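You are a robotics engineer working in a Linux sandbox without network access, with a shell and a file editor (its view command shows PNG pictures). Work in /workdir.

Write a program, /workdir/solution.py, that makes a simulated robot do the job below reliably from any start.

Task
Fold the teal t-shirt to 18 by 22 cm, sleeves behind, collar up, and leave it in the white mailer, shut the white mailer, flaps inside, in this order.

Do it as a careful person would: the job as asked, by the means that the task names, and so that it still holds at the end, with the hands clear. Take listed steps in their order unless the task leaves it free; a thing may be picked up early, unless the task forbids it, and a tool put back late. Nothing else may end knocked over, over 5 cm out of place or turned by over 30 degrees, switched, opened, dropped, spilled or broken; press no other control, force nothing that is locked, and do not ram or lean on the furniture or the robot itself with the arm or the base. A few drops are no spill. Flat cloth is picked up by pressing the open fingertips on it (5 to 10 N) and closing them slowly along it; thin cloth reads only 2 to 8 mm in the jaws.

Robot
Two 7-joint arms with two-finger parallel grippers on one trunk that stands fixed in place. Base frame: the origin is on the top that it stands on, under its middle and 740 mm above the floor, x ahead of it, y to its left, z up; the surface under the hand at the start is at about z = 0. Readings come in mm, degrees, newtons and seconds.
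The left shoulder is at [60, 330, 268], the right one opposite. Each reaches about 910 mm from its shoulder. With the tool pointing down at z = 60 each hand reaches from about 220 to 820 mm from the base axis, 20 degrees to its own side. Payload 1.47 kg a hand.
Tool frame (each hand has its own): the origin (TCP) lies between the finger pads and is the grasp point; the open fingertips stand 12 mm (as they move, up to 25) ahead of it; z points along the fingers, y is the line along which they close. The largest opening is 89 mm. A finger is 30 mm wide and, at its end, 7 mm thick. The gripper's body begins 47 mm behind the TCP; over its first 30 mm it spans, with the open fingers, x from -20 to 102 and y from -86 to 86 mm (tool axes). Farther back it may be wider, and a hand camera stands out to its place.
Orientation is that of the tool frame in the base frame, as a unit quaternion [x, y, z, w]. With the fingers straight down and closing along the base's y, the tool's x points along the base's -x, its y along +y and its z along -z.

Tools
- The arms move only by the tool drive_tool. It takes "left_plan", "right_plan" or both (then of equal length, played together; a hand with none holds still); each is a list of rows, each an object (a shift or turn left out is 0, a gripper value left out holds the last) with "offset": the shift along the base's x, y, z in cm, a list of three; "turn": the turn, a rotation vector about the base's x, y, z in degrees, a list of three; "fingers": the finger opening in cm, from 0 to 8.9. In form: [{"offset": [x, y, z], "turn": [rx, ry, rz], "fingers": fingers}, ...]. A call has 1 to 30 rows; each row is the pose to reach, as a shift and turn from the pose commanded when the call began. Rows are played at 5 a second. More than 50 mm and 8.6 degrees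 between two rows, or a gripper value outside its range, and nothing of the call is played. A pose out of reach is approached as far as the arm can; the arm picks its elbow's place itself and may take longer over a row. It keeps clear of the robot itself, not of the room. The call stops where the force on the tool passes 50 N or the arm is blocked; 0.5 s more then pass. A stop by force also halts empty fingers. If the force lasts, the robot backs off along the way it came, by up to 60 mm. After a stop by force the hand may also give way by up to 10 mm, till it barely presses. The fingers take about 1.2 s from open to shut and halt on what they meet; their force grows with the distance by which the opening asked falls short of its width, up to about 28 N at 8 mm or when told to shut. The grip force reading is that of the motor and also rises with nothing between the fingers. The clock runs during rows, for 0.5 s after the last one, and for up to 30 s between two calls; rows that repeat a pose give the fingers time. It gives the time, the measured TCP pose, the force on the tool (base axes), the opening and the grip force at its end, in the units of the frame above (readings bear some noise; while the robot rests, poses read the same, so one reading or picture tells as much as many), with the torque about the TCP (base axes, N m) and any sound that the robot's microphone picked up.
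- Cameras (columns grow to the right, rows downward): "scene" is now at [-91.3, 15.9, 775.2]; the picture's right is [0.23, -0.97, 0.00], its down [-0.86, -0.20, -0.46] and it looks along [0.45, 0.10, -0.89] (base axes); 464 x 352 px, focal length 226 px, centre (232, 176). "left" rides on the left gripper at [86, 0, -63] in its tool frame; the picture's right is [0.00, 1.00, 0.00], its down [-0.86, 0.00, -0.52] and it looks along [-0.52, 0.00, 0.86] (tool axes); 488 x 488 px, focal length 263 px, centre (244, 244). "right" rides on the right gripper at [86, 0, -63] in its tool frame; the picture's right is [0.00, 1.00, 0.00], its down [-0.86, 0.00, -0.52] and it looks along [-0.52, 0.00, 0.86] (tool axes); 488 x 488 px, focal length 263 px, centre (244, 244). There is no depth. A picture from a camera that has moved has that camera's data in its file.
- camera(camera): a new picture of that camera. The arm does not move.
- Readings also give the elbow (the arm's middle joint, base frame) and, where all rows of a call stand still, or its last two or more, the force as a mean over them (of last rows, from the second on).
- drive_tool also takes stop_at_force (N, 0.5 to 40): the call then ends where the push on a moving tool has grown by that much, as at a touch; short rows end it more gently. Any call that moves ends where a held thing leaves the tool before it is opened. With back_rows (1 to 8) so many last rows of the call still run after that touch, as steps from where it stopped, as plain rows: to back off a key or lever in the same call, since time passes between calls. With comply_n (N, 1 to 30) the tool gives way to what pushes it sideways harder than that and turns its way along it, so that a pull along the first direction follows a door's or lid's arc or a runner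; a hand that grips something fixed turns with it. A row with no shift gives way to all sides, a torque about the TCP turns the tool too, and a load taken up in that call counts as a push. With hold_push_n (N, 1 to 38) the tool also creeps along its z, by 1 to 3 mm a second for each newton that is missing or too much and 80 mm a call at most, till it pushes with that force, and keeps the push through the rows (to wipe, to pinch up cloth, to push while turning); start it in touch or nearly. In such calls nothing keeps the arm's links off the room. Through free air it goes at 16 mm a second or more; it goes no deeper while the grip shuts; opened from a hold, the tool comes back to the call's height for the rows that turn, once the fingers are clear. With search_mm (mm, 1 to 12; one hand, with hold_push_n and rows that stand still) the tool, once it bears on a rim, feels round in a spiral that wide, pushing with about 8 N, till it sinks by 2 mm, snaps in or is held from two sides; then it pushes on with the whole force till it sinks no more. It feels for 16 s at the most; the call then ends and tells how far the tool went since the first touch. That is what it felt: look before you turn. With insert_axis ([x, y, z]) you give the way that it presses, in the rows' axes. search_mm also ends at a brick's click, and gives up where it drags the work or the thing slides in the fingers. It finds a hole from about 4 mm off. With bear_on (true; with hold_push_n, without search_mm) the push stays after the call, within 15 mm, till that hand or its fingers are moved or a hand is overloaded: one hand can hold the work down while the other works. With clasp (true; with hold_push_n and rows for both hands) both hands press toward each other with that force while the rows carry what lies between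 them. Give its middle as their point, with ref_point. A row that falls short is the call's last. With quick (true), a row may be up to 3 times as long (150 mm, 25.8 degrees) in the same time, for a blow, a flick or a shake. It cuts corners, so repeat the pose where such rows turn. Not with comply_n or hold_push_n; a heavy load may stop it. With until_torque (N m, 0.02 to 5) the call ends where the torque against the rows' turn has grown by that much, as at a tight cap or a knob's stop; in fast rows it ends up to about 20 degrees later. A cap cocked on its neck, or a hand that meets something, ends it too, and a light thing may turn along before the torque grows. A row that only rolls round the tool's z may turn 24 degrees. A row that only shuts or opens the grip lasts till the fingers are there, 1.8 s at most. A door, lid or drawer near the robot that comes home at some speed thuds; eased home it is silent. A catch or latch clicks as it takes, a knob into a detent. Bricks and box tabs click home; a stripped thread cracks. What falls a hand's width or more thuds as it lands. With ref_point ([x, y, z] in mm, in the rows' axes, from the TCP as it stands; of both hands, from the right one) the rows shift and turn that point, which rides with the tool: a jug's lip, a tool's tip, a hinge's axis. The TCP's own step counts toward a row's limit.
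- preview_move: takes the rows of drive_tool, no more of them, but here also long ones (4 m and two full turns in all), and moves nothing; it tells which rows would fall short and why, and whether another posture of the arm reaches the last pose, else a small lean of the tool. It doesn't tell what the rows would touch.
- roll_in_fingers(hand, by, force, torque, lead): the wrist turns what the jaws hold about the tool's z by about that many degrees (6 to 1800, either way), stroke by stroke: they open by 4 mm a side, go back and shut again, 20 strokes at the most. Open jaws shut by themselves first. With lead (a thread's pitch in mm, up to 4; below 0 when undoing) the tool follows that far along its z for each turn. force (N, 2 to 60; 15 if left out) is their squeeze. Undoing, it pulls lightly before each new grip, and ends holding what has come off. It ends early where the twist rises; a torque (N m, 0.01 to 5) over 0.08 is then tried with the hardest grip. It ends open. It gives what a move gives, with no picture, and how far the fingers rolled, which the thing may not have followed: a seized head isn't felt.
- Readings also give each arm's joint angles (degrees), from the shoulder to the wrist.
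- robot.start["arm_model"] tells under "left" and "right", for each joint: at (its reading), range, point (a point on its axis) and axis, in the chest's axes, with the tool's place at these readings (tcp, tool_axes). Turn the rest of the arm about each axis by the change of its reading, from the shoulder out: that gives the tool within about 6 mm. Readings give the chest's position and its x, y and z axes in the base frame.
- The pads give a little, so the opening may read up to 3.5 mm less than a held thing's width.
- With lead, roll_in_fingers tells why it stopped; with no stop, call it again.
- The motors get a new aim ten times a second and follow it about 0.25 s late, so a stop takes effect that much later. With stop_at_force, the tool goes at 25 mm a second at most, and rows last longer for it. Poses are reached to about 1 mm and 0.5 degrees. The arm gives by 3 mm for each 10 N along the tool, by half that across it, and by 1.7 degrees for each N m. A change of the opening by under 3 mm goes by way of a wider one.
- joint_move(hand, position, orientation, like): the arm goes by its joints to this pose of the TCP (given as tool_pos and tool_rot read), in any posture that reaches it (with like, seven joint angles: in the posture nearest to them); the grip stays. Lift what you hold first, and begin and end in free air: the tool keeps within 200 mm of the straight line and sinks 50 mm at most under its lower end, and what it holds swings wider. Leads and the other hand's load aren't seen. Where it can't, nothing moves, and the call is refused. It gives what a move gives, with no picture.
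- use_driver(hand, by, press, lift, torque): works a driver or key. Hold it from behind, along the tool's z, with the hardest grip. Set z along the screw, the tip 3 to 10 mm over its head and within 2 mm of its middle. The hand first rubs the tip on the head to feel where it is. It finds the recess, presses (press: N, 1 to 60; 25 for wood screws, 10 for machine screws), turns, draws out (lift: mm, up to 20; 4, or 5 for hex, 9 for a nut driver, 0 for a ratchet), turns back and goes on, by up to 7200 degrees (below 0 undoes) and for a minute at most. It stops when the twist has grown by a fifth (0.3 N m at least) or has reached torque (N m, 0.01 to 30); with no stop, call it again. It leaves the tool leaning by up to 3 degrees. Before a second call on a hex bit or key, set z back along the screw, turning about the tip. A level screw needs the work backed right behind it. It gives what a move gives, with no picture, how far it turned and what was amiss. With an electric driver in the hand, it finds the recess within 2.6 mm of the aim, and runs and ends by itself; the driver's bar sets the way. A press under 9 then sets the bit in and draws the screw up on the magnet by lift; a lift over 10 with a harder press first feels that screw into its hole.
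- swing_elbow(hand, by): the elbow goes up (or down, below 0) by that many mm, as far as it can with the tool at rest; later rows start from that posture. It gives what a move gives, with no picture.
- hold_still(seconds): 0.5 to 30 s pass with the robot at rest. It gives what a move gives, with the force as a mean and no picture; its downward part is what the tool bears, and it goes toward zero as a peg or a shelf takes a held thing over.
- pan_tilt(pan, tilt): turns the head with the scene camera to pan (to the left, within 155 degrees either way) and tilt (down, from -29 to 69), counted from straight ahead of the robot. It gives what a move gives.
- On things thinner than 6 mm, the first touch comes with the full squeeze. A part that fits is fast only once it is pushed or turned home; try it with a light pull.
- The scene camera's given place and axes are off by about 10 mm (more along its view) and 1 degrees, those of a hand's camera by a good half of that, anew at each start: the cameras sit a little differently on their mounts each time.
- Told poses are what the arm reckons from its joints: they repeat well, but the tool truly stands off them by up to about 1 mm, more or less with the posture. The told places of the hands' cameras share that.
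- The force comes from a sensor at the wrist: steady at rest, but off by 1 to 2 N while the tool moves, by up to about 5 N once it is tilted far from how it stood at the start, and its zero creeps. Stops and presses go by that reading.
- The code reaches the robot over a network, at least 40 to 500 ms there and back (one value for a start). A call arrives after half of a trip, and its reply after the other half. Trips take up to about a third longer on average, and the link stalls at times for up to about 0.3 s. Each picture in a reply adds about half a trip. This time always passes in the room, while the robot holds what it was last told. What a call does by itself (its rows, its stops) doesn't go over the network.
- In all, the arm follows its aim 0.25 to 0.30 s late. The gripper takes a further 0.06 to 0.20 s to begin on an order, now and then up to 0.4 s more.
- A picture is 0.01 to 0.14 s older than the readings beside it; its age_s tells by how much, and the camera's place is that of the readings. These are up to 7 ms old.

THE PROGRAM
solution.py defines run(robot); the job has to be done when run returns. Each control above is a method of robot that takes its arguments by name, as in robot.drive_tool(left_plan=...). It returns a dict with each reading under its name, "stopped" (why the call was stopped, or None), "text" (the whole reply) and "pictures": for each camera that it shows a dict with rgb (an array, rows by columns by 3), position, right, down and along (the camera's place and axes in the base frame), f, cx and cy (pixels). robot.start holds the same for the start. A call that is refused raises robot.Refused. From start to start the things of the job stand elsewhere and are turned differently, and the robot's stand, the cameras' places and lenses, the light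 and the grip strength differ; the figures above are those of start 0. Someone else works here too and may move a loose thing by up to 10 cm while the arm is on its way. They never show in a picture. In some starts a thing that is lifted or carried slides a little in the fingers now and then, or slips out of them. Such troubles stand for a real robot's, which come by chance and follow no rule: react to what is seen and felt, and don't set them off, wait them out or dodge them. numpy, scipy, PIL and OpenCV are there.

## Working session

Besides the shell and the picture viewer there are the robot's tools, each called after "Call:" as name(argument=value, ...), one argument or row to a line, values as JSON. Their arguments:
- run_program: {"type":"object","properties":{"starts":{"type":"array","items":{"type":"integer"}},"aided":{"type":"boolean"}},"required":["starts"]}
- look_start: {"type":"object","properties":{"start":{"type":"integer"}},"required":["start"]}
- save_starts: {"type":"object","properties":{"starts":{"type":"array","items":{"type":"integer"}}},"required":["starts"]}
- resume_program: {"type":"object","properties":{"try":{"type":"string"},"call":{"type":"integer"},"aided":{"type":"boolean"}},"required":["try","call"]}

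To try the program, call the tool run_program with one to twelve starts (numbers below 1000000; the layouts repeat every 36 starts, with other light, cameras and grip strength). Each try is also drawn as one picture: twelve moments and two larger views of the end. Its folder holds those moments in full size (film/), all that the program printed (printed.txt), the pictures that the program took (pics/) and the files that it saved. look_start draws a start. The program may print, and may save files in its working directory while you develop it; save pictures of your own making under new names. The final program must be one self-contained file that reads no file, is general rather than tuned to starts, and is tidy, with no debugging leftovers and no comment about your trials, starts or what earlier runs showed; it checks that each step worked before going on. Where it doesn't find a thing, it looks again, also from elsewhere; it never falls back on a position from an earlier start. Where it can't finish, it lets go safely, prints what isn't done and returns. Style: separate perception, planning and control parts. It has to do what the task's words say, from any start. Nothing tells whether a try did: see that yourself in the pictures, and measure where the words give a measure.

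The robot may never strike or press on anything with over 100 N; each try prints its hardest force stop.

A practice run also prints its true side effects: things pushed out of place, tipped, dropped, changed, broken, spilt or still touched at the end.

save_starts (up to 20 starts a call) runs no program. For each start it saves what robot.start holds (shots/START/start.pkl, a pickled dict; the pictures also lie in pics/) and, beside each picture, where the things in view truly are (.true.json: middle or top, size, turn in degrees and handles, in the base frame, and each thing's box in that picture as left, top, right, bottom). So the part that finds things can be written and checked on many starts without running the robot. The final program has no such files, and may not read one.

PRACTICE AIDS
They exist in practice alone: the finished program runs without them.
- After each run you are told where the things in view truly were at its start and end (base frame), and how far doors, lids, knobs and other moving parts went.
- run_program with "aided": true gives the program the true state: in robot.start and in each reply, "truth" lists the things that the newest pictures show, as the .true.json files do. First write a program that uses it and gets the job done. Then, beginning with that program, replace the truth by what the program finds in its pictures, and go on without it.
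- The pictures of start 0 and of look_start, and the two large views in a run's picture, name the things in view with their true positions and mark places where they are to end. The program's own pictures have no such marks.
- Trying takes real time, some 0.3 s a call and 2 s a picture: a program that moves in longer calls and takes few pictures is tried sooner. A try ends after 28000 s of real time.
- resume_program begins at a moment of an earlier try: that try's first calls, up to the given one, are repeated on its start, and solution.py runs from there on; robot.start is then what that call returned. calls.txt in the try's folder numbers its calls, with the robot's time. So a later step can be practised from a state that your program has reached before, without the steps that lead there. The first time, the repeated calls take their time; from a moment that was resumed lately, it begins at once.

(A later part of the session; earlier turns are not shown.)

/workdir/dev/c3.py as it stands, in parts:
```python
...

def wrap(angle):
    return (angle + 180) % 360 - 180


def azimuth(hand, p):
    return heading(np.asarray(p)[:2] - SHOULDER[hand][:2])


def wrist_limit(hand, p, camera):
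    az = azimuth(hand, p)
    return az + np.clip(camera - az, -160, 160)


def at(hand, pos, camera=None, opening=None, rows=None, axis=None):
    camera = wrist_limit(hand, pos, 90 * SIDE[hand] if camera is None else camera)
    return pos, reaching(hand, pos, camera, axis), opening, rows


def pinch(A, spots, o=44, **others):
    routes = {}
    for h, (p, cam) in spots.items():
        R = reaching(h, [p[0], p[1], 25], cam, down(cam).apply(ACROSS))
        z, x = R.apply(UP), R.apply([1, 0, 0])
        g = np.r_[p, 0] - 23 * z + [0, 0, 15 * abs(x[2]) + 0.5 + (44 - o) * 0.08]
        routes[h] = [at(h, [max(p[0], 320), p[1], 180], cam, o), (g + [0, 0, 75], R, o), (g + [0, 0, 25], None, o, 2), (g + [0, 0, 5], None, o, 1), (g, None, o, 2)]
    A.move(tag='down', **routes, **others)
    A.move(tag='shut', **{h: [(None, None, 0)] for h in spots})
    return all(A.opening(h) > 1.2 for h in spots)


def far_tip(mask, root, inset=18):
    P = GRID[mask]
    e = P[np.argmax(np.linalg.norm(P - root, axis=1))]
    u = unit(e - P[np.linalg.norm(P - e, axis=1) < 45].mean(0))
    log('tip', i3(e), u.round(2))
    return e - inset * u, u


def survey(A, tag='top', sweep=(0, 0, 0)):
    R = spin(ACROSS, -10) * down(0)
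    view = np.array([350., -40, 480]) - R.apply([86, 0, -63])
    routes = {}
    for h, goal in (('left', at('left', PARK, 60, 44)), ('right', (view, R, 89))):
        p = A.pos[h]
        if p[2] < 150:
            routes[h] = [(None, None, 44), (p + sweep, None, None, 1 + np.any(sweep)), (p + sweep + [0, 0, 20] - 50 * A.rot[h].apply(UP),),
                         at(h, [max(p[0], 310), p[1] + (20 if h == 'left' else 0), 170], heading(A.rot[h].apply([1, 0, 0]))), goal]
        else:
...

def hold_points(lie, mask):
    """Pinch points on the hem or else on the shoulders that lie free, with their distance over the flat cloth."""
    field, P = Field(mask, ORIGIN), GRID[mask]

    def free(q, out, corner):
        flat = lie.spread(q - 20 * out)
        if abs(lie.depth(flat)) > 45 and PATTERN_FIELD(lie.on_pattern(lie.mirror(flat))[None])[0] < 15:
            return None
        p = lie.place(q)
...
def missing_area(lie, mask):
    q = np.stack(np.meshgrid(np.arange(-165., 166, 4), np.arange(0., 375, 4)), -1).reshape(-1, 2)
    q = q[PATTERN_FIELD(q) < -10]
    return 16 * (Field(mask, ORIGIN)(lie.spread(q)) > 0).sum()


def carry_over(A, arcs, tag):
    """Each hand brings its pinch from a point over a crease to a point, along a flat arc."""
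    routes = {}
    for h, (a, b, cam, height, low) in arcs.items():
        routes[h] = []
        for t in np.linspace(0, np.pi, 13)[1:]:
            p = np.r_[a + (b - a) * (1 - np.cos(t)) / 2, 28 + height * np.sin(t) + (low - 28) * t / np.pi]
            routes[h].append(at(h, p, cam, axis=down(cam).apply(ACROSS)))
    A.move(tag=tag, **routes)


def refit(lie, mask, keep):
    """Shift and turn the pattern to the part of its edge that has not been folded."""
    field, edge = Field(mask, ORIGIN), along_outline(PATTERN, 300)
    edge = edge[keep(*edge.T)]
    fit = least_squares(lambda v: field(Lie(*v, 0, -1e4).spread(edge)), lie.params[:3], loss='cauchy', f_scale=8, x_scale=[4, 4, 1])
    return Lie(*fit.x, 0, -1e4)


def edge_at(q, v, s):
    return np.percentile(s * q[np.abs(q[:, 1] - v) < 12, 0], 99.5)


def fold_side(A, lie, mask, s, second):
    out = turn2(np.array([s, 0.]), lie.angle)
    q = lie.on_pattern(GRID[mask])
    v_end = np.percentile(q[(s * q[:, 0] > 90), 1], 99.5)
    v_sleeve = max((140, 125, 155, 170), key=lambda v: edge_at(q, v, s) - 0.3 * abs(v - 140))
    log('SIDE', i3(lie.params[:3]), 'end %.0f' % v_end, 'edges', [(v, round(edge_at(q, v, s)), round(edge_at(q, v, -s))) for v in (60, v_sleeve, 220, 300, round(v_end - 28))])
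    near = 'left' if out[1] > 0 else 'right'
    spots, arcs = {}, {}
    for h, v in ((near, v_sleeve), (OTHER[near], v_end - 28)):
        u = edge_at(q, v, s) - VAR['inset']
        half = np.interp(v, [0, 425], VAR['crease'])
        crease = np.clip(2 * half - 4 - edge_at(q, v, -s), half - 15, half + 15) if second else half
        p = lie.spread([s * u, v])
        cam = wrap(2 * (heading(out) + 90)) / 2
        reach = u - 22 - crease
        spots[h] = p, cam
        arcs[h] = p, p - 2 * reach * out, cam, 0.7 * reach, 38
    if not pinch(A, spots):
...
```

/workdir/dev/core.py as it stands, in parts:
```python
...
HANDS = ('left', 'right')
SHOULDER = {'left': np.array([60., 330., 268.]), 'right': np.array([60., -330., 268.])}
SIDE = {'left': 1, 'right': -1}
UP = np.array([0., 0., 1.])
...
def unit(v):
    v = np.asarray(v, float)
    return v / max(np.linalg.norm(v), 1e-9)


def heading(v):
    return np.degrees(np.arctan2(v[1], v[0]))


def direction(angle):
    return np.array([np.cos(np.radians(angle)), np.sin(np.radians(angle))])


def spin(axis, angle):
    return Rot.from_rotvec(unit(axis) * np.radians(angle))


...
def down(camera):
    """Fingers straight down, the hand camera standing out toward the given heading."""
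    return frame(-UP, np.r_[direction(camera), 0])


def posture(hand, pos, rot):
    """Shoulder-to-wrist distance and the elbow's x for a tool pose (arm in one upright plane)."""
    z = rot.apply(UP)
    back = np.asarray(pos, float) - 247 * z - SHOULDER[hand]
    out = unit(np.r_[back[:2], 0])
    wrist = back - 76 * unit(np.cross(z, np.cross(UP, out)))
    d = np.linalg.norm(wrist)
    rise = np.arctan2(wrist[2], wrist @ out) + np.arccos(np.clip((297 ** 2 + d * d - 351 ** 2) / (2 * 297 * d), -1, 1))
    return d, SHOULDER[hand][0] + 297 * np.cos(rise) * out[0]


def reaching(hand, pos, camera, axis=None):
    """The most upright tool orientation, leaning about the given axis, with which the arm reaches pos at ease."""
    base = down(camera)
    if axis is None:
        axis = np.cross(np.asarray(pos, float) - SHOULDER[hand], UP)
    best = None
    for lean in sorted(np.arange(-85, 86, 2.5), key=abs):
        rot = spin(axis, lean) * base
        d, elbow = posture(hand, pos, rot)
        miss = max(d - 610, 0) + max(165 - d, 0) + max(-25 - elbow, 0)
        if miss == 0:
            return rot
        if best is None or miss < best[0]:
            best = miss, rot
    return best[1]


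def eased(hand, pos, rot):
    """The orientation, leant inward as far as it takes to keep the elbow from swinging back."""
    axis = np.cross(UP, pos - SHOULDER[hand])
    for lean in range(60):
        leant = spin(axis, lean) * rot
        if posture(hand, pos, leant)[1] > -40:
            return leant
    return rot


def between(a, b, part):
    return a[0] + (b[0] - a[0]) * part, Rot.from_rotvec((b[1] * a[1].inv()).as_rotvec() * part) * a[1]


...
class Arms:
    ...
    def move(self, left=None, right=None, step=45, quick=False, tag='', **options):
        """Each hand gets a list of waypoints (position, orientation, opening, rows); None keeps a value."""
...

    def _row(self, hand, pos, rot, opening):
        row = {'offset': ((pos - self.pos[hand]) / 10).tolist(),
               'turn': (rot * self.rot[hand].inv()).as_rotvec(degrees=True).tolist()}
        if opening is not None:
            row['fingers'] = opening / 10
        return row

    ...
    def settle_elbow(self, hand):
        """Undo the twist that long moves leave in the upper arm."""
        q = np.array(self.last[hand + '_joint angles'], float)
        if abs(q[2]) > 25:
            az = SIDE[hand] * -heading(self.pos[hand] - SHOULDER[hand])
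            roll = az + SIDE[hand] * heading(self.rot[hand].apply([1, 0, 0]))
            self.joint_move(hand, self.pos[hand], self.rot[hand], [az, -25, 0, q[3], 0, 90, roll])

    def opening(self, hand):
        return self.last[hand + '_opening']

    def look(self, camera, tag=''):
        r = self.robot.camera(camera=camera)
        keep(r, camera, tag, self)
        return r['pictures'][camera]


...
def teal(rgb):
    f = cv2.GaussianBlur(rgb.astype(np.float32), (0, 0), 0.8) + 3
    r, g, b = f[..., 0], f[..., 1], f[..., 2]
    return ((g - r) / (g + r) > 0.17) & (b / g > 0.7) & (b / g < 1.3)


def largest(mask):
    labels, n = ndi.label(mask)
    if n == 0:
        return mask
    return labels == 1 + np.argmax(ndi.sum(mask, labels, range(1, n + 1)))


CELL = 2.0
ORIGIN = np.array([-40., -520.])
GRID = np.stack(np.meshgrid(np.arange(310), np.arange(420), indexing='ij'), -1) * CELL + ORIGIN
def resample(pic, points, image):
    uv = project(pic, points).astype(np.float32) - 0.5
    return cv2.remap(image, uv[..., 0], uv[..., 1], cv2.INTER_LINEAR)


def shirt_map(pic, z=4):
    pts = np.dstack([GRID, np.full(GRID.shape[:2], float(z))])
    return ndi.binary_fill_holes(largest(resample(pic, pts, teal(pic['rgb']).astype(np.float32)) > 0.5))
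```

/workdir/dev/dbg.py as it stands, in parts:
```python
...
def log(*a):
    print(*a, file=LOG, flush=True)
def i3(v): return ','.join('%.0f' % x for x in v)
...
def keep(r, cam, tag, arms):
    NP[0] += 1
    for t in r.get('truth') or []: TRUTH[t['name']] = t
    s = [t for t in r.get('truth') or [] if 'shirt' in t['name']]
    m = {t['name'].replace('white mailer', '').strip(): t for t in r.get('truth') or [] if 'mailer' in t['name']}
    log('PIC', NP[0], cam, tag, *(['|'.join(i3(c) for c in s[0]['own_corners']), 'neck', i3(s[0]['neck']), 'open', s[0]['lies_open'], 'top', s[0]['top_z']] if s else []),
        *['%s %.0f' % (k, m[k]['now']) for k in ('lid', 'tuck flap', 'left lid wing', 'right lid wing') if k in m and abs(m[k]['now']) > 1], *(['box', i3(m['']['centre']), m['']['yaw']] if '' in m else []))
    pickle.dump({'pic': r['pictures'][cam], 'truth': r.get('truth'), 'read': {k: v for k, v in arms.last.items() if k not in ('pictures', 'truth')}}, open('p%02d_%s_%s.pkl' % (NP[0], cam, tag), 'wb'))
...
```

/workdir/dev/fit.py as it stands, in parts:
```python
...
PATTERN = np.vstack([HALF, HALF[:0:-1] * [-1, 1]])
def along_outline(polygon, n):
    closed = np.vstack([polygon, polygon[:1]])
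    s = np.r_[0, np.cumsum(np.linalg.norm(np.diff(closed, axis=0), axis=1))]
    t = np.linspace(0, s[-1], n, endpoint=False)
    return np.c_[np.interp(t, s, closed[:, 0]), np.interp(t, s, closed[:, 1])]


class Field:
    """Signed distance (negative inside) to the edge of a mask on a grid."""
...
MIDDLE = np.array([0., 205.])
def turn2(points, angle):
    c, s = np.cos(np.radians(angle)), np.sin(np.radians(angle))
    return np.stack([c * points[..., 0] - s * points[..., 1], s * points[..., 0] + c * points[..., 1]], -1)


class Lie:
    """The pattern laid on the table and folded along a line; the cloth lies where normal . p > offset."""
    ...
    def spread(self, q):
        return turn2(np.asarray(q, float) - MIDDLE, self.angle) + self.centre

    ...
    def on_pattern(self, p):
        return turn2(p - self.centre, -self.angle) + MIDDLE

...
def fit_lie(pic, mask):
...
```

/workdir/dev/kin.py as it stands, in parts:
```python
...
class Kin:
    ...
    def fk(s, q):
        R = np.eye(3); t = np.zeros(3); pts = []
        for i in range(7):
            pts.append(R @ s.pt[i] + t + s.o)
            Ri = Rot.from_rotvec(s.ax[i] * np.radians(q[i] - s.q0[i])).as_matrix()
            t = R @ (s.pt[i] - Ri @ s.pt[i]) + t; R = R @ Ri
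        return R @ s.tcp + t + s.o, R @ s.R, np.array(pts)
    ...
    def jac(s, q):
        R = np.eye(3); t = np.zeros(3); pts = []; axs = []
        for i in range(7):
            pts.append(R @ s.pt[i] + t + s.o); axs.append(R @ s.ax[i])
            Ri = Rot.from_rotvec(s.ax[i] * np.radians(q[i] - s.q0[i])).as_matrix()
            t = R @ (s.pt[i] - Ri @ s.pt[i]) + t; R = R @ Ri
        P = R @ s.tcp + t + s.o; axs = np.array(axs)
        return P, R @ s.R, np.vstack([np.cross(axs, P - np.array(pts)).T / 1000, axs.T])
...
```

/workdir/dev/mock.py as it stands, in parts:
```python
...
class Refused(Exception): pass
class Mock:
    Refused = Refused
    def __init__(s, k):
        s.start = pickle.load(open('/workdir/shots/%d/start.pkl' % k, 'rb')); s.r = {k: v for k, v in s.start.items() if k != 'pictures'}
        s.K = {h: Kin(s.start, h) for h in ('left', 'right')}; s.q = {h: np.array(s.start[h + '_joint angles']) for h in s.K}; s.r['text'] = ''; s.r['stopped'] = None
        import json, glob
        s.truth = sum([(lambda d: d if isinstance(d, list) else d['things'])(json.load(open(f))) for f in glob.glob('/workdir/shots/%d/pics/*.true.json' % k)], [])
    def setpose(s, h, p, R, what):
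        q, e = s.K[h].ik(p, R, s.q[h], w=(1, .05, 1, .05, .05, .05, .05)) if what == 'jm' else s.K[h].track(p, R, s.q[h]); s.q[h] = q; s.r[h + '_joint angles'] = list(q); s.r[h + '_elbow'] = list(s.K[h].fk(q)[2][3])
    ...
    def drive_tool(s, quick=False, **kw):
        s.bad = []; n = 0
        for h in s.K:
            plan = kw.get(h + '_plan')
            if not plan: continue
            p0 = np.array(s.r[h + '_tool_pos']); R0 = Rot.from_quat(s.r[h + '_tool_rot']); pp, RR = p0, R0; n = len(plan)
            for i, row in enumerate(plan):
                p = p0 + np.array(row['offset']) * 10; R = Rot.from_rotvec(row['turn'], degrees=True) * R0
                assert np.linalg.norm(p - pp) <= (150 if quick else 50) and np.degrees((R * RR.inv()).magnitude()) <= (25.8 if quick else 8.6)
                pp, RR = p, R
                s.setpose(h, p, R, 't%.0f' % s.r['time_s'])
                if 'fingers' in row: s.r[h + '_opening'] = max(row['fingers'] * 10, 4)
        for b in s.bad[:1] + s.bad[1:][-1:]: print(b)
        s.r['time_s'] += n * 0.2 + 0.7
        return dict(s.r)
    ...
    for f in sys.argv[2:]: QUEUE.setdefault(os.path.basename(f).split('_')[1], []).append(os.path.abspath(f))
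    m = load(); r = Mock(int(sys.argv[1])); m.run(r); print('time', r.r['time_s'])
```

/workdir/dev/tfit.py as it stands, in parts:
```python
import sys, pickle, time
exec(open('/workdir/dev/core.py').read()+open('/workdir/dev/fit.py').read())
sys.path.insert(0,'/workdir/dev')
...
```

View /workdir/pics/m.png

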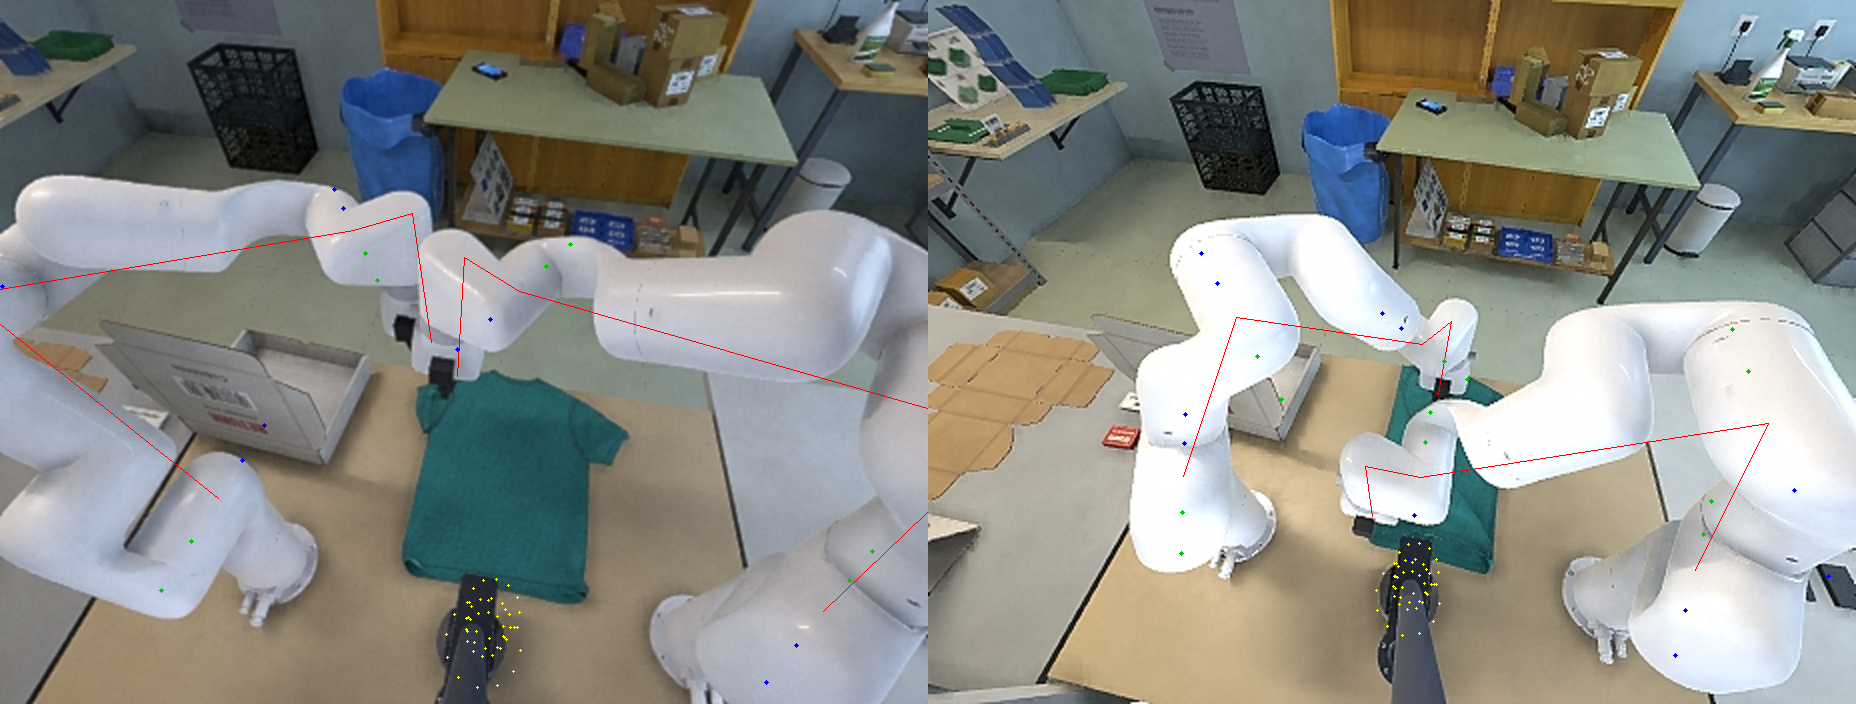

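```bash
cd /workdir; cp dev/core.py dev/core_v1.py; python3 - <<'E'
s=open('dev/core.py').read()
a=s.index('def posture'); b=s.index('def reaching')
s=s[:a]+'''def wrap(angle):
    return (angle + 180) % 360 - 180


def azimuth(hand, p):
    return heading(np.asarray(p)[:2] - SHOULDER[hand][:2])


def posture(hand, pos, rot):
    """Wrist and elbow for a tool pose, with the arm in one upright plane."""
    z = rot.apply(UP)
    back = np.asarray(pos, float) - 247 * z - SHOULDER[hand]
    out = unit(np.r_[back[:2], 0])
    wrist = back - 76 * unit(np.cross(z, np.cross(UP, out)))
    d = np.linalg.norm(wrist)
    rise = np.arctan2(wrist[2], wrist @ out) + np.arccos(np.clip((297 ** 2 + d * d - 351 ** 2) / (2 * 297 * d), -1, 1))
    return SHOULDER[hand] + wrist, SHOULDER[hand] + 297 * (np.cos(rise) * out + np.sin(rise) * UP)


def spheres(hand, pos, rot):
    """Centres and radii of spheres that cover the arm."""
    wrist, elbow = posture(hand, pos, rot)
    outer = SIDE[hand] * unit(np.cross(UP, wrist - SHOULDER[hand]))
    gripper = [[0, 0, 0], [10, -55, -70], [10, 55, -70], [75, 0, -70], [0, 0, -120], [0, 0, -180], [0, 0, -247]]
    centres = [*(pos + rot.apply(gripper)), wrist - 18 * outer, wrist + 40 * outer + 0.2 * (elbow - wrist),
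               *(wrist + np.array([[0.45], [0.7], [1.0]]) * (elbow - wrist)), (elbow + SHOULDER[hand]) / 2]
    return np.array(centres), np.array([25, 35, 35, 35, 45, 45, 45, 45, 45, 70, 80, 75, 75])


def gap(a, b):
    return (np.linalg.norm(a[0][:, None] - b[0], axis=-1) - a[1][:, None] - b[1]).min()


'''+s[b:]
s=s.replace('''        d, elbow = posture(hand, pos, rot)
        miss = max(d - 610, 0) + max(165 - d, 0) + max(-25 - elbow, 0)''','''        wrist, elbow = posture(hand, pos, rot)
        d = np.linalg.norm(wrist - SHOULDER[hand])
        miss = max(d - 610, 0) + max(165 - d, 0) + max(-25 - elbow[0], 0)''')
s=s.replace("if posture(hand, pos, leant)[1] > -40:","if posture(hand, pos, leant)[1][0] > -40:")
a=s.index('def between')
s=s[:a]+'''def wrist_limit(hand, p, camera):
    az = azimuth(hand, p)
    return az + np.clip(camera - az, -160, 160)


def at(hand, pos, camera=None, opening=None, rows=None, axis=None):
    """A waypoint with the fingers as nearly straight down as the arm allows."""
    camera = wrist_limit(hand, pos, 90 * SIDE[hand] if camera is None else camera)
    return np.array(pos, float), reaching(hand, pos, camera, axis), opening, rows


def swing(hand, start, goal, n=4):
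    """Poses from start to goal that keep the hand on an arc around its shoulder."""
    def polar(pos, rot):
        az = azimuth(hand, pos)
        upright = Rot.align_vectors([-UP], [rot.apply(UP)])[0] * rot
        return np.array([np.linalg.norm((pos - SHOULDER[hand])[:2]), az, pos[2], wrap(heading(upright.apply([1, 0, 0])) - az)])
    a, b = polar(*start[:2]), polar(*goal[:2])
    poses = [start]
    for part in np.arange(1, n) / n:
        radius, az, z, roll = a + (b - a) * part
        poses.append(at(hand, np.r_[SHOULDER[hand][:2] + radius * direction(az), z], az + roll, goal[2]))
    return poses + [goal]


def interleave(paths):
    """The two hands' paths, one of them delayed as far as it takes to keep the arms apart."""
    bodies = {h: [spheres(h, *pose[:2]) for pose in paths[h]] for h in HANDS}
    n = len(paths['left']) - 1
    options = []
    for delay in sorted(range(-n, n + 1), key=abs):
        steps = [(np.clip(k - max(delay, 0), 0, n), np.clip(k - max(-delay, 0), 0, n)) for k in range(1, n + abs(delay) + 1)]
        room = min(gap(bodies['left'][i], bodies['right'][j]) for i, j in steps[:-1])
        options.append((min(room, 90) - 3 * abs(delay), steps))
    steps = max(options, key=lambda option: option[0])[1]
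    return {h: [paths[h][step[k]] for step in steps] for k, h in enumerate(HANDS)}


'''+s[a:]
s=s.replace('''    def _row(self''','''    def route(self, **goals):
        """Waypoints for both hands that bring the given ones to their goals through free air."""
        now = {h: (self.pos[h], self.rot[h], None) for h in HANDS}
        return interleave({h: swing(h, now[h], goals[h]) if h in goals else [now[h]] * 5 for h in HANDS})

    def travel(self, tag='travel', **goals):
        return self.move(tag=tag, **self.route(**goals))

    def _row(self''')
open('dev/core.py','w').write(s)

m=open('dev/mock.py').read()
m=m.replace('''        s.bad = []; n = 0
        for h in s.K:''','''        s.bad = []; n = 0; hist = {h: [s.q[h]] * 30 for h in s.K}
        for h in s.K:''')
m=m.replace('''                if 'fingers' in row:''','''                hist[h][i] = s.q[h]
                if 'fingers' in row:''')
m=m.replace('''        for b in s.bad[:1]''','''        G = [gaps(s.K, {h: hist[h][i] for h in s.K}, s.box) for i in range(n)]
        for key, lim in (('arms', 35), ('pole', 15), ('lid', 15)):
            i = int(np.argmin([g[key][0] for g in G]))
            if G[i][key][0] < lim: print('t%.0f row %d/%d %s gap %.0f' % (s.r['time_s'], i, n, key, G[i][key][0]), G[i][key][1], *[s.K[h].fk(hist[h][i])[0].round() for h in s.K])
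        for b in s.bad[:1]''')
m=m.replace('class Mock:','''NAMES = 'tip railA railB cam g1 g2 j7 house link5 f1 f2 elbow upper'.split()
def body(K, h, q):
    P, R, pts = K.fk(q); ax = K.jac(q)[2][3:].T; W, E, S = pts[5], pts[3], pts[1]
    o = ax[5] * (1 if h == 'left' else -1)
    g = P + np.array([[0, 0, 0], [10, -55, -70], [10, 55, -70], [75, 0, -70], [0, 0, -120], [0, 0, -180], [0, 0, -247]]) @ R.T
    return np.array([*g, W - 18 * o, W + 40 * o + .2 * (E - W), W + .45 * (E - W), W + .7 * (E - W), E, (E + S) / 2]), np.array([20, 33, 33, 33, 42, 42, 42, 42, 42, 60, 70, 65, 65])
def gaps(K, q, box):
    B = {h: body(K[h], h, q[h]) for h in K}; out = {}
    D = np.linalg.norm(B['left'][0][:, None] - B['right'][0], axis=-1) - B['left'][1][:, None] - B['right'][1]
    i, j = np.unravel_index(D.argmin(), D.shape); out['arms'] = D.min(), NAMES[i] + '/' + NAMES[j]
    out['pole'] = min((np.linalg.norm(c[:2]) - r - 25, h + ' ' + n) for h in B for c, r, n in zip(*B[h], NAMES))
    out['lid'] = 999, ''
    if box is not None:
        a = np.radians(box[2] - 90); X = np.array([np.cos(a), np.sin(a), 0]); Y = np.array([-X[1], X[0], 0]); c0 = np.array([box[0], box[1], 0]) - 114 * X
        def d(c): 
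            v = c - c0; return min(np.linalg.norm([v @ X, max(abs(v @ Y) - w, 0), max(v[2] - z, 0)]) for w, z in ((180, 284), (125, 336)))
        out['lid'] = min((d(c) - r, h + ' ' + n) for h in B for c, r, n in zip(*B[h], NAMES))
    return out
class Mock:
    box = None
    def preview_move(s, **k): return {'text': ''}''')
m=m.replace("m = load(); r = Mock(int(sys.argv[1]));","""m = load(); r = Mock(int(sys.argv[1].split(':')[0])); m.MOCK = r
    if ':' in sys.argv[1]:
        _, run, t = sys.argv[1].split(':'); rec = min(pickle.load(open('/workdir/runs/%s/rec.pkl' % run, 'rb')), key=lambda x: abs(x['time_s'] - float(t)))
        r.r.update(rec); r.start = {**r.start, **rec}; r.q = {h: np.array(rec[h + '_joint angles']) for h in r.K}
   """)
open('dev/mock.py','w').write(m)
E
cat > dev/c4.py <<'E'


OTHER = {'left': 'right', 'right': 'left'}
ACROSS = np.array([0., 1., 0.])
PARK = np.array([400., 250., 320.])
VAR = dict(inset=12, crease=(92, 86), sweep=25, corner=22)


def pinch(A, spots, o=44, **others):
    goals, descents = dict(others), {}
    for h, (p, cam) in spots.items():
        R = reaching(h, [p[0], p[1], 25], cam, down(cam).apply(ACROSS))
        z, x = R.apply(UP), R.apply([1, 0, 0])
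        g = np.r_[p, 0] - 23 * z + [0, 0, 15 * abs(x[2]) + 0.5 + (44 - o) * 0.08]
        goals[h] = g + [0, 0, 100], R, o
        descents[h] = [(g + [0, 0, 25], None, o, 2), (g + [0, 0, 5], None, o, 1), (g, None, o, 2)]
    routes = A.route(**goals)
    A.move(tag='down', **{h: routes[h] + descents.get(h, []) for h in HANDS})
    A.move(tag='shut', **{h: [(None, None, 0)] for h in spots})
    return all(A.opening(h) > 1.2 for h in spots)


def let_go(A, sweep=(0, 0), hands=HANDS):
    """Open, brush the pinched edge out along the sweep and rise."""
    sweep = np.r_[sweep, 0]
    A.move(tag='free', **{h: [(None, None, 44), (A.pos[h] + sweep, None, None, 2), (A.pos[h] + sweep + 45 * UP - 45 * A.rot[h].apply(UP),)] for h in hands})


def far_tip(mask, root, inset=18):
    P = GRID[mask]
    e = P[np.argmax(np.linalg.norm(P - root, axis=1))]
    u = unit(e - P[np.linalg.norm(P - e, axis=1) < 45].mean(0))
    log('tip', i3(e), u.round(2))
    return e - inset * u, u


def survey(A, tag='top'):
    R = spin(ACROSS, -10) * down(0)
    A.travel(tag='survey', left=at('left', PARK, 60, 44), right=(np.array([370., -40, 480]) - R.apply([86, 0, -63]), R, 89))
    for h in HANDS:
        A.settle_elbow(h)
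    pic = A.look('right', tag)
    pts = np.dstack([GRID, np.full(GRID.shape[:2], 4.)])
    cloth = largest(resample(pic, pts, teal(pic['rgb']).astype(np.float32)) > 0.5)
    mask = ndi.binary_fill_holes(cloth)
    return pic, mask, (mask & ~cloth).sum() * CELL ** 2


def spread_by_tips(A, mask):
    reach = np.linalg.norm(GRID - SHOULDER['left'][:2], axis=-1)
    ok = mask & (reach > 230) & (reach < 700) & (np.linalg.norm(GRID - SHOULDER['right'][:2], axis=-1) > 150) & (np.linalg.norm(GRID, axis=-1) > 130) & (GRID[..., 0] < 490)
    p, u = far_tip(ok, GRID[mask].mean(0), 22)
    az = azimuth('left', p)
    if not pinch(A, {'left': (p, wrist_limit('left', p, az + wrap(heading(u) - az)))}, right=at('right', [360, -540, 330], -90, 44)):
        return False
    top, end = np.array([350., -290, 530]), np.array([370., 120, 150])
    A.move(tag='trail', left=[at('left', [max(p[0], 300), p[1], 200], 30), at('left', [350, (p[1] + top[1]) / 2, 400]), at('left', top),
                              at('left', top + [0, 15, -40], rows=2), at('left', (top + end) / 2 - [0, 0, 20], rows=6), at('left', end, rows=6), at('left', [390, 200, 140])],
           right=[(), (), (), (), (), at('right', [370, -300, 300], -90, 89), at('right', [370, -220, 270])])
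    p, u = far_tip(shirt_map(A.look('right', 'trail')), A.pos['left'][:2])
    if not pinch(A, {'right': (p, wrist_limit('right', p, -90 + np.clip(wrap(heading(u) + 90), -45, 45)))}):
        return False
    A.move(tag='both', left=[at('left', [390, 160, 260], 70), at('left', [400, 110, 400], 70)], right=[at('right', [380, -200, 230], -70), at('right', [400, -280, 400], -70)])
    lay(A, stretch(A, 70), {'left': 70, 'right': -70}, 310, 0)
    return True


def stretch(A, room):
    l, r = A.pos['left'], A.pos['right']
    A.move(tag='stretch', left=[(l + room * ACROSS,)], right=[(r - room * ACROSS,)], stop_at_force=2.0)
    return A.pos['left'][1] - A.pos['right'][1] - 16


def lay(A, span, cams, depth, sweep, nearest=170):
    y = {'left': min(140, span / 2 - 15)}
    y['right'] = y['left'] - span
    x_end = np.interp(y['right'], [-300, -250, -175], [245, 215, nearest])
    z = A.pos['left'][2]
    way = [(535, z), (535, 0.72 * depth), (x_end + 190, 95), (x_end + 70, 48), (x_end, 38)]
    A.move(tag='lay', step=40, **{h: [at(h, [x, y[h], z], cams[h], axis=ACROSS if x < 400 else None) for x, z in way] for h in HANDS})
    let_go(A, (-sweep, 0))


E
python3 - <<'E'
s=open('/workdir/dev/c3.py').read()
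a=s.index('def hold_points'); b=s.index('def carry_over')
open('/workdir/dev/c4.py','a').write(s[a:b]+'''def carry_over(A, arcs, tag):
    """Each hand brings its pinch from a point over a crease to a point, along a flat arc."""
    routes = {}
    for h, (a, b, cam, height, low) in arcs.items():
        routes[h] = []
        for t in np.linspace(0, np.pi, 13)[1:]:
            p = np.r_[a + (b - a) * (1 - np.cos(t)) / 2, 28 + height * np.sin(t) + (low - 28) * t / np.pi]
            routes[h].append(at(h, p, cam, axis=down(cam).apply(ACROSS)))
    A.move(tag=tag, **routes)


def refit(lie, mask, keep):
    """Shift and turn the pattern to the part of its edge that has not been folded."""
    field, edge = Field(mask, ORIGIN), along_outline(PATTERN, 300)
    edge = edge[keep(*edge.T) & (lie.spread(edge)[:, 0] < 500)]
    fit = least_squares(lambda v: field(Lie(*v, 0, -1e4).spread(edge)), lie.params[:3], loss='cauchy', f_scale=8, x_scale=[4, 4, 1])
    return Lie(*fit.x, 0, -1e4)


def edge_at(q, v, s):
    return np.percentile(s * q[np.abs(q[:, 1] - v) < 12, 0], 99.5)


def fold_side(A, lie, mask, s, second):
    out = turn2(np.array([s, 0.]), lie.angle)
    q = lie.on_pattern(GRID[mask])
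    v_end = np.percentile(q[(s * q[:, 0] > 90), 1], 99.5)
    v_sleeve = max((140, 125, 155, 170), key=lambda v: edge_at(q, v, s) - 0.3 * abs(v - 140))
    log('SIDE', i3(lie.params[:3]), 'end %.0f' % v_end, 'edges', [(v, round(edge_at(q, v, s)), round(edge_at(q, v, -s))) for v in (80, v_sleeve, 220, 300, round(v_end - 28))])
    near = 'left' if out[1] > 0 else 'right'
    spots, arcs = {}, {}
    for h, v in ((near, v_sleeve), (OTHER[near], v_end - 28)):
        u = edge_at(q, v, s) - VAR['inset']
        half = np.interp(v, [0, 425], VAR['crease'])
        crease = np.clip(2 * half - edge_at(q, v, -s), half - 15, half + 15) if second else half
        p = lie.spread([s * u, v])
        cam = wrap(2 * (heading(out) + 90)) / 2
        held = u - 22
        spots[h] = p, cam
        arcs[h] = p, lie.spread([s * (2 * crease - held - 12), v]), cam, 0.75 * (held - crease), 38
    if not pinch(A, spots):
        log('PINCH FAILED')
    carry_over(A, arcs, 'side')
    let_go(A, -out * VAR['sweep'])


def strip_frame(lie, mask):
    """The pattern's frame moved to the middle line of the folded strip."""
    q = lie.on_pattern(GRID[mask])
    rows = np.arange(70., min(q[:, 1].max() - 30, 360), 20)
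    slope, offset = np.polyfit(rows, [(edge_at(q, v, 1) - edge_at(q, v, -1)) / 2 for v in rows], 1)
    return Lie(*lie.spread([offset + slope * MIDDLE[1], MIDDLE[1]]), lie.angle - np.degrees(np.arctan(slope)), 0, -1e4)


def fold_half(A, lie, mask):
    q = lie.on_pattern(GRID[mask])
    log('HALF', i3(lie.params[:3]), [(v, round(edge_at(q, v, 1)), round(edge_at(q, v, -1))) for v in (60, 140, 220, 300, 360)], 'v %.0f..%.0f' % (q[:, 1].min(), q[:, 1].max()))
    back = turn2(np.array([0, -1.]), lie.angle)
    spots, arcs = {}, {}
    for s in (1, -1):
        v = np.percentile(q[np.abs(q[:, 0] - s * 58) < 15, 1], 99.5) - 15
        v -= max(125 - lie.spread([s * 58, v])[0], 0)
        p = lie.spread([s * 58, v])
        h = 'left' if p[1] > lie.spread([0, v])[1] else 'right'
        cam = wrist_limit(h, p, 90 * SIDE[h] + heading(back))
        held = v - 22
        spots[h] = p, cam
        arcs[h] = p, lie.spread([s * 58, 2 * 220 - held - 15]), cam, 0.8 * (held - 220), 46
    if not pinch(A, spots):
        log('PINCH FAILED')
    carry_over(A, arcs, 'half')
    A.look('scene', 'half')
    let_go(A, back * 15)


def move_mailer(A, box, goal):
    def grip(c, yaw, z):
        return np.r_[np.asarray(c) + 114 * direction(yaw - 90), z], down(yaw)
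    c, yaw = box
    A.move(tag='box', left=[(*grip(c, yaw, 250), 60), grip(c, yaw, 120), (*grip(c, yaw, 60), None, 3), (None, None, 0)])
    if 'MOCK' in globals(): MOCK.box = None
    A.move(tag='slide', step=30, left=[grip(*goal, 60), (None, None, 44), grip(*goal, 140), at('left', [470, goal[0][1], 300], 60)])
    if 'MOCK' in globals(): MOCK.box = *goal[0], goal[1]


def load(A, lie, mask, box):
    q = lie.on_pattern(GRID[mask])
    middle = q[np.abs(q[:, 0]) < 15, 1]
    log('STACK', [(v, round(edge_at(q, v, 1)), round(edge_at(q, v, -1))) for v in (60, 120, 180)], 'v %.0f..%.0f' % (q[:, 1].min(), q[:, 1].max()))
    back = heading(turn2(np.array([0, -1.]), lie.angle))
    o = 50
    p, cam = lie.spread([0, middle.max() - o / 2 + 6]), back + 90
    if not pinch(A, {'right': (p, cam)}, o, left=at('left', [500, 560, 380], 60)):
        log('PINCH FAILED')
    mid = lie.spread([0, 110])
    A.move(tag='raise', step=30, right=[at('right', [*(p + (mid - p) * 0.3), 110], cam), at('right', [*(p + (mid - p) * 1.2), 270], cam)])
    A.look('scene', 'carry')
    x, y = box[0] - 10, box[1]
    def pose(Y, z, lean):
        return np.array([x, y + Y, z]), spin(ACROSS, lean) * reaching('right', [x, y + Y, z], 0, [1, 0, 0])
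    A.move(tag='carry', right=[at('right', [x + 40, y - 150, 310], 0), pose(80, 310, 10)])
    A.look('scene', 'carry')
    A.move(tag='load', step=25, right=[pose(*w) for w in ((85, 225, 10), (65, 185, 10), (10, 125, 14), (-45, 80, 18), (-78, 60, 18))])
    A.look('scene', 'load')
    p = A.pos['right']
    A.move(tag='off', step=25, right=[(None, None, 40), (p + [15, -10, 90],), at('right', [x + 80, y - 150, 260], 0, 89)])
    A.travel(tag='view', left=at('left', [440, y, 380], 0, 89), right=at('right', [350, -50, 300], 0))
    A.look('left', 'box')


def run(robot):
    A = Arms(robot)
    if 'MOCK' in globals(): MOCK.box = 364, 449, 85
    lay(A, A.pos['left'][1] - A.pos['right'][1] - 16, {'left': 70, 'right': -70}, 420, 25)
    pic, mask, printed = survey(A)
    cost, lie = fit_lie(pic, mask)[0]
    log('FIT %.2f' % cost, i3(lie.params), 'print', printed, 'missing', missing_area(lie, mask))
    lie = refit(lie, mask, lambda u, v: (v < 370) & (abs(u) < 160))
    fold_side(A, lie, mask, 1, False)
    _, mask, _ = survey(A, 'side1')
    lie = refit(lie, mask, lambda u, v: (v < 370) & (u < 70) & (u > -160))
    fold_side(A, lie, mask, -1, True)
    _, mask, _ = survey(A, 'side2')
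    lie = strip_frame(lie, mask)
    fold_half(A, lie, mask)
    _, mask, _ = survey(A, 'half')
    move_mailer(A, ([363, 449], 85.5), ([355, 315], 90))
    load(A, lie, mask, [355, 315])
''')
E
ls /tmp/syn; cat dev/core.py dev/dbg.py dev/fit.py dev/c4.py > solution.py; python3 dev/mock.py 0:015_start0:88 runs/015_start0/p06_right_top.pkl /tmp/syn/*right*side* /tmp/syn/*right*half*; cat /tmp/mock/log.txt | cut -c1-160 | grep -v PIC
```

```text
p_right_flat.pkl
p_right_half.pkl
p_right_hem.pkl
p_right_s1.pkl
p_right_s2.pkl
p_right_up.pkl
joint t4  L 370,547,344 F0,0,0 o88.8 R 330,-100,380 F0,0,0 o88.8 real0
joint t7  L 420,330,420 F0,0,0 o88.8 R 330,-100,380 F0,0,0 o88.8 real0
box t10  L 401,293,60 F0,0,0 o4.0 R 330,-100,380 F0,0,0 o88.8 real0
slide t14  L 470,450,300 F0,0,0 o44.0 R 330,-100,380 F0,0,0 o88.8 real0
survey t16  L 400,250,320 F0,0,0 o44.0 R 276,-40,403 F0,0,0 o89.0 real0
FIT 1.80 308,-110,320,140,-307 print 0.0 missing 77520 None
tip 218,-238 [ 0.54 -0.84]
down t22  L 206,-220,24 F0,0,0 o44.0 R 360,-540,330 F0,0,0 o44.0 real1
shut t23  L 206,-220,24 F0,0,0 o4.0 R 360,-540,330 F0,0,0 o44.0 real1
trail t30  L 360,-85,320 F0,0,0 o4.0 R 360,-540,330 F0,0,0 o44.0 real1
trail t32  L 390,200,140 F0,0,0 o4.0 R 370,-220,270 F0,0,0 o89.0 real1
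tip 370,-184 [-0.19 -0.98]
down t35  L 390,200,140 F0,0,0 o4.0 R 373,-166,24 F0,0,0 o44.0 real1
shut t36  L 390,200,140 F0,0,0 o4.0 R 373,-166,24 F0,0,0 o4.0 real1
both t38  L 400,110,400 F0,0,0 o4.0 R 400,-280,400 F0,0,0 o4.0 real1
stretch t39  L 400,180,400 F0,0,0 o4.0 R 400,-350,400 F0,0,0 o4.0 real1
lay t44  L 245,140,38 F0,0,0 o4.0 R 245,-374,38 F0,0,0 o4.0 real1
survey t49  L 400,250,320 F0,0,0 o44.0 R 276,-40,403 F0,0,0 o89.0 real1
FIT 0.16 281,-116,130,-3,215 print 0.0 missing 23232 ('shoulders', array([332.70224805,  81.05160415]), array([ 468.45790817, -103.93794261]), np.float64(224.0)
down t52  L 333,81,24 F0,0,0 o44.0 R 468,-104,24 F0,0,0 o44.0 real2
shut t53  L 333,81,24 F0,0,0 o4.0 R 468,-104,24 F0,0,0 o4.0 real2
lift t56  L 400,77,480 F0,0,0 o4.0 R 400,-127,480 F0,0,0 o4.0 real2
stretch t57  L 400,112,480 F0,0,0 o4.0 R 400,-162,480 F0,0,0 o4.0 real2
lay t62  L 125,104,38 F0,0,0 o4.0 R 125,-154,38 F0,0,0 o4.0 real2
survey t67  L 400,250,320 F0,0,0 o44.0 R 276,-40,403 F0,0,0 o89.0 real2
FIT 0.31 212,-6,267,-91,-158 print 0.0 missing 1648 ('hem', array([ 408.59292487, -150.68695426]), array([417.05303786, 136.59789699]), np.float64(279.0))
down t71  L 417,137,24 F0,0,0 o44.0 R 409,-151,24 F0,0,0 o44.0 real3
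shut t72  L 417,137,24 F0,0,0 o4.0 R 409,-151,24 F0,0,0 o4.0 real3
lift t76  L 400,104,480 F0,0,0 o4.0 R 400,-154,480 F0,0,0 o4.0 real3
stretch t77  L 400,140,480 F0,0,0 o4.0 R 400,-190,480 F0,0,0 o4.0 real3
holes 0 of 7867
turn t82  L 492,-70,36 F0,0,0 o4.0 R 178,-70,36 F0,0,0 o4.0 real3
swap t86  L 270,90,170 F0,0,0 o44.0 R 440,-170,170 F0,0,0 o44.0 real3
down t89  L 182,-70,24 F0,0,0 o44.0 R 488,-70,24 F0,0,0 o44.0 real3
shut t90  L 182,-70,24 F0,0,0 o4.0 R 488,-70,24 F0,0,0 o4.0 real3
lift t94  L 400,126,480 F0,0,0 o4.0 R 400,-176,480 F0,0,0 o4.0 real3
stretch t95  L 400,162,480 F0,0,0 o4.0 R 400,-212,480 F0,0,0 o4.0 real3
holes 0 of 7867
lay t100  L 175,140,38 F0,0,0 o4.0 R 175,-217,38 F0,0,0 o4.0 real3
survey t107  L 400,250,320 F0,0,0 o44.0 R 276,-40,403 F0,0,0 o89.0 real3
FIT 0.00 278,-27,90,0,84 print 0.0 missing 0 ('hem', array([100.00318555, 110.09313362]), array([  99.83131459, -161.98421619]), np.float64(279.0))
SIDE 280,-26,90 end 399 edges [(60, 163, 163), (125, 240, 238), (220, 158, 158), (300, 158, 158), (371, 158, 158)]
down t111  L 360,199,24 F0,0,0 o44.0 R 114,117,24 F0,0,0 o44.0 real4
shut t112  L 360,199,24 F0,0,0 o4.0 R 114,117,24 F0,0,0 o4.0 real4
side t115  L 360,-21,38 F0,0,0 o4.0 R 114,43,38 F0,0,0 o4.0 real4
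survey t119  L 400,250,320 F0,0,0 o44.0 R 276,-40,403 F0,0,0 o89.0 real4
SIDE 279,-28,90 end 398 edges [(60, 162, 92), (140, 232, 92), (220, 156, 92), (300, 156, 92), (370, 156, 92)]
down t124  L 114,-169,24 F0,0,0 o44.0 R 344,-245,24 F0,0,0 o44.0 real4
shut t125  L 114,-169,24 F0,0,0 o4.0 R 344,-245,24 F0,0,0 o4.0 real4
side t128  L 114,-75,38 F0,0,0 o4.0 R 344,-34,38 F0,0,0 o4.0 real4
survey t132  L 400,250,320 F0,0,0 o44.0 R 276,-40,403 F0,0,0 o89.0 real4
HALF 275,-26,90 [(60, 90, 90), (140, 90, 90), (220, 90, 90), (300, 90, 90), (360, 90, 90)] end 396
down t137  L 101,28,24 F0,0,0 o44.0 R 101,-80,24 F0,0,0 o44.0 real4
shut t138  L 101,28,24 F0,0,0 o4.0 R 101,-80,24 F0,0,0 o4.0 real4
half t141  L 363,28,44 F0,0,0 o4.0 R 363,-80,44 F0,0,0 o4.0 real4
survey t145  L 400,250,320 F0,0,0 o44.0 R 276,-40,403 F0,0,0 o89.0 real4
box t148  L 477,440,60 F0,0,0 o4.0 R 276,-40,403 F0,0,0 o89.0 real5
slide t152  L 470,315,300 F0,0,0 o44.0 R 276,-40,403 F0,0,0 o89.0 real5
STACK [(60, 90, 90), (120, 90, 90), (180, 90, 90)] v -2..216
down t156  L 520,520,380 F0,0,0 o44.0 R 445,-26,22 F0,0,0 o66.0 real5
shut t157  L 520,520,380 F0,0,0 o44.0 R 445,-26,22 F0,0,0 o4.0 real5
raise t160  L 520,520,380 F0,0,0 o44.0 R 355,-26,270 F0,0,0 o4.0 real5
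carry t164  L 520,520,380 F0,0,0 o44.0 R 337,395,310 F0,0,0 o4.0 real5
load t168  L 520,520,380 F0,0,0 o44.0 R 337,237,58 F0,0,0 o4.0 real5
off t170  L 520,520,380 F0,0,0 o44.0 R 397,165,260 F0,0,0 o89.0 real5
view t173  L 440,315,380 F0,0,0 o89.0 R 350,-50,300 F0,0,0 o89.0 real5Traceback (most recent call last):
  File "/workdir/dev/mock.py", line 74, in <module>
    for f in sys.argv[2:]: QUEUE.setdefault(os.path.basename(f).split('_')[1], []).append(os.path.abspath(f))
                                            ~~~~~~~~~~~~~~~~~~~~~~~~~~~~~~^^^
IndexError: list index out of range
```

```bash
cd /workdir; python3 - <<'E'
import pickle,numpy as np
for n in ('flat','s1','s2','half'):
    d=pickle.load(open(f'/tmp/syn/p_right_{n}.pkl','rb')); d['pic']['position']=np.array(d['pic']['position'])+[68,10,0]; pickle.dump(d,open(f'/tmp/syn/q_right_{n}.pkl','wb'))
E
python3 dev/mock.py 0:015_start0:88 /tmp/syn/q_right_{flat,s1,s2,half}.pkl; cat /tmp/mock/log.txt | cut -c1-110 | grep -v PIC | sed 's/ F0,0,0//g; s/real.*//'
```

```text
t105 row 4/5 arms gap 29 f1/j7 [427. -78. 128.] [182.  -4. 128.]
jm left [ 13. -25.   0. 126.   0.  79.  73.] []
t123 row 4/5 arms gap 35 j7/f1 [182. -22. 128.] [412.  41. 128.]
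t125 row 7/16 arms gap -34 j7/railA [284.  46. 192.] [315. -26. 357.]
t129 row 15/20 arms gap 32 j7/j7 [168.  42.  86.] [168. -74.  86.]
t133 row 0/1 arms gap 32 j7/j7 [168.  42.  24.] [168. -74.  23.]
t134 row 3/12 arms gap 32 j7/j7 [249.  42. 132.] [249. -74. 132.]
t137 row 3/5 arms gap 32 j7/j7 [504.  42.  91.] [504. -74.  91.]
jm left [ 13. -25.   0. 126.   0.  79.  73.] []
time 173.49999999999994
lay t93 stopped in row 1 (left hand): the force on the tool changed by as much as was as L 170,124,38 F0,-2,-0
free t94 stopped in row 1 (left hand): the force on the tool changed by as much as was as L 149,124,128 F0,-2,
survey t97 stopped in row 1 (left hand): the force on the tool changed by as much as was as L 400,250,320 F0,-
FIT 0.00 346,-17,90,0,152 print 0.0 missing 0
SIDE 347,-16,90 end 398 edges [(80, 192, 190), (125, 240, 238), (220, 158, 158), (300, 158, 158), (370, 158, 1
down t101 stopped in row 1 (left hand): the force on the tool changed by as much as was as L 427,212,24 F0,-2,
shut t102 stopped in row 1 (left hand): the force on the tool changed by as much as was as L 427,212,24 F0,-2,
side t105 stopped in row 1 (left hand): the force on the tool changed by as much as was as L 427,-53,38 F0,-2,
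free t106 stopped in row 1 (left hand): the force on the tool changed by as much as was as L 427,-78,128 F0,-2
survey t110 stopped in row 1 (left hand): the force on the tool changed by as much as was as L 400,250,320 F0,
joint t113 stopped in row 1 (left hand): the force on the tool changed by as much as was as L 400,250,320 F0,-
SIDE 347,-18,90 end 398 edges [(80, 190, 92), (140, 232, 92), (220, 156, 92), (300, 156, 92), (370, 156, 92)]
down t119 stopped in row 1 (left hand): the force on the tool changed by as much as was as L 182,-162,24 F0,-2
shut t120 stopped in row 1 (left hand): the force on the tool changed by as much as was as L 182,-162,24 F0,-2
side t123 stopped in row 1 (left hand): the force on the tool changed by as much as was as L 182,-47,38 F0,-2,
free t125 stopped in row 1 (left hand): the force on the tool changed by as much as was as L 182,-22,128 F0,-2
survey t129 stopped in row 1 (left hand): the force on the tool changed by as much as was as L 400,250,320 F0,
HALF 347,-16,90 [(60, 90, 90), (140, 90, 90), (220, 90, 90), (300, 90, 90), (360, 90, 90)] v 2..400
down t133 stopped in row 1 (left hand): the force on the tool changed by as much as was as L 168,42,24 F0,-2,-
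shut t134 stopped in row 1 (left hand): the force on the tool changed by as much as was as L 168,42,24 F0,-2,-
half t137 stopped in row 1 (left hand): the force on the tool changed by as much as was as L 489,42,46 F0,-2,-
free t139 stopped in row 1 (left hand): the force on the tool changed by as much as was as L 504,42,136 F0,-2,
survey t142 stopped in row 1 (left hand): the force on the tool changed by as much as was as L 400,250,320 F0,
joint t146 stopped in row 1 (left hand): the force on the tool changed by as much as was as L 400,250,320 F0,-
box t149 stopped in row 1 (left hand): the force on the tool changed by as much as was as L 477,440,60 F0,-2,-
slide t153 stopped in row 1 (left hand): the force on the tool changed by as much as was as L 470,315,300 F0,-
STACK [(60, 90, 90), (120, 90, 90), (180, 90, 90)] v 2..220
down t157 stopped in row 1 (left hand): the force on the tool changed by as much as was as L 500,560,380 F0,-2
shut t158 stopped in row 1 (left hand): the force on the tool changed by as much as was as L 500,560,380 F0,-2
raise t160 stopped in row 1 (left hand): the force on the tool changed by as much as was as L 500,560,380 F0,-
carry t165 stopped in row 1 (left hand): the force on the tool changed by as much as was as L 500,560,380 F0,-
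load t168 stopped in row 1 (left hand): the force on the tool changed by as much as was as L 500,560,380 F0,-2
off t171 stopped in row 1 (left hand): the force on the tool changed by as much as was as L 500,560,380 F0,-2,
view t173 stopped in row 1 (left hand): the force on the tool changed by as much as was as L 440,315,380 F0,-2
```

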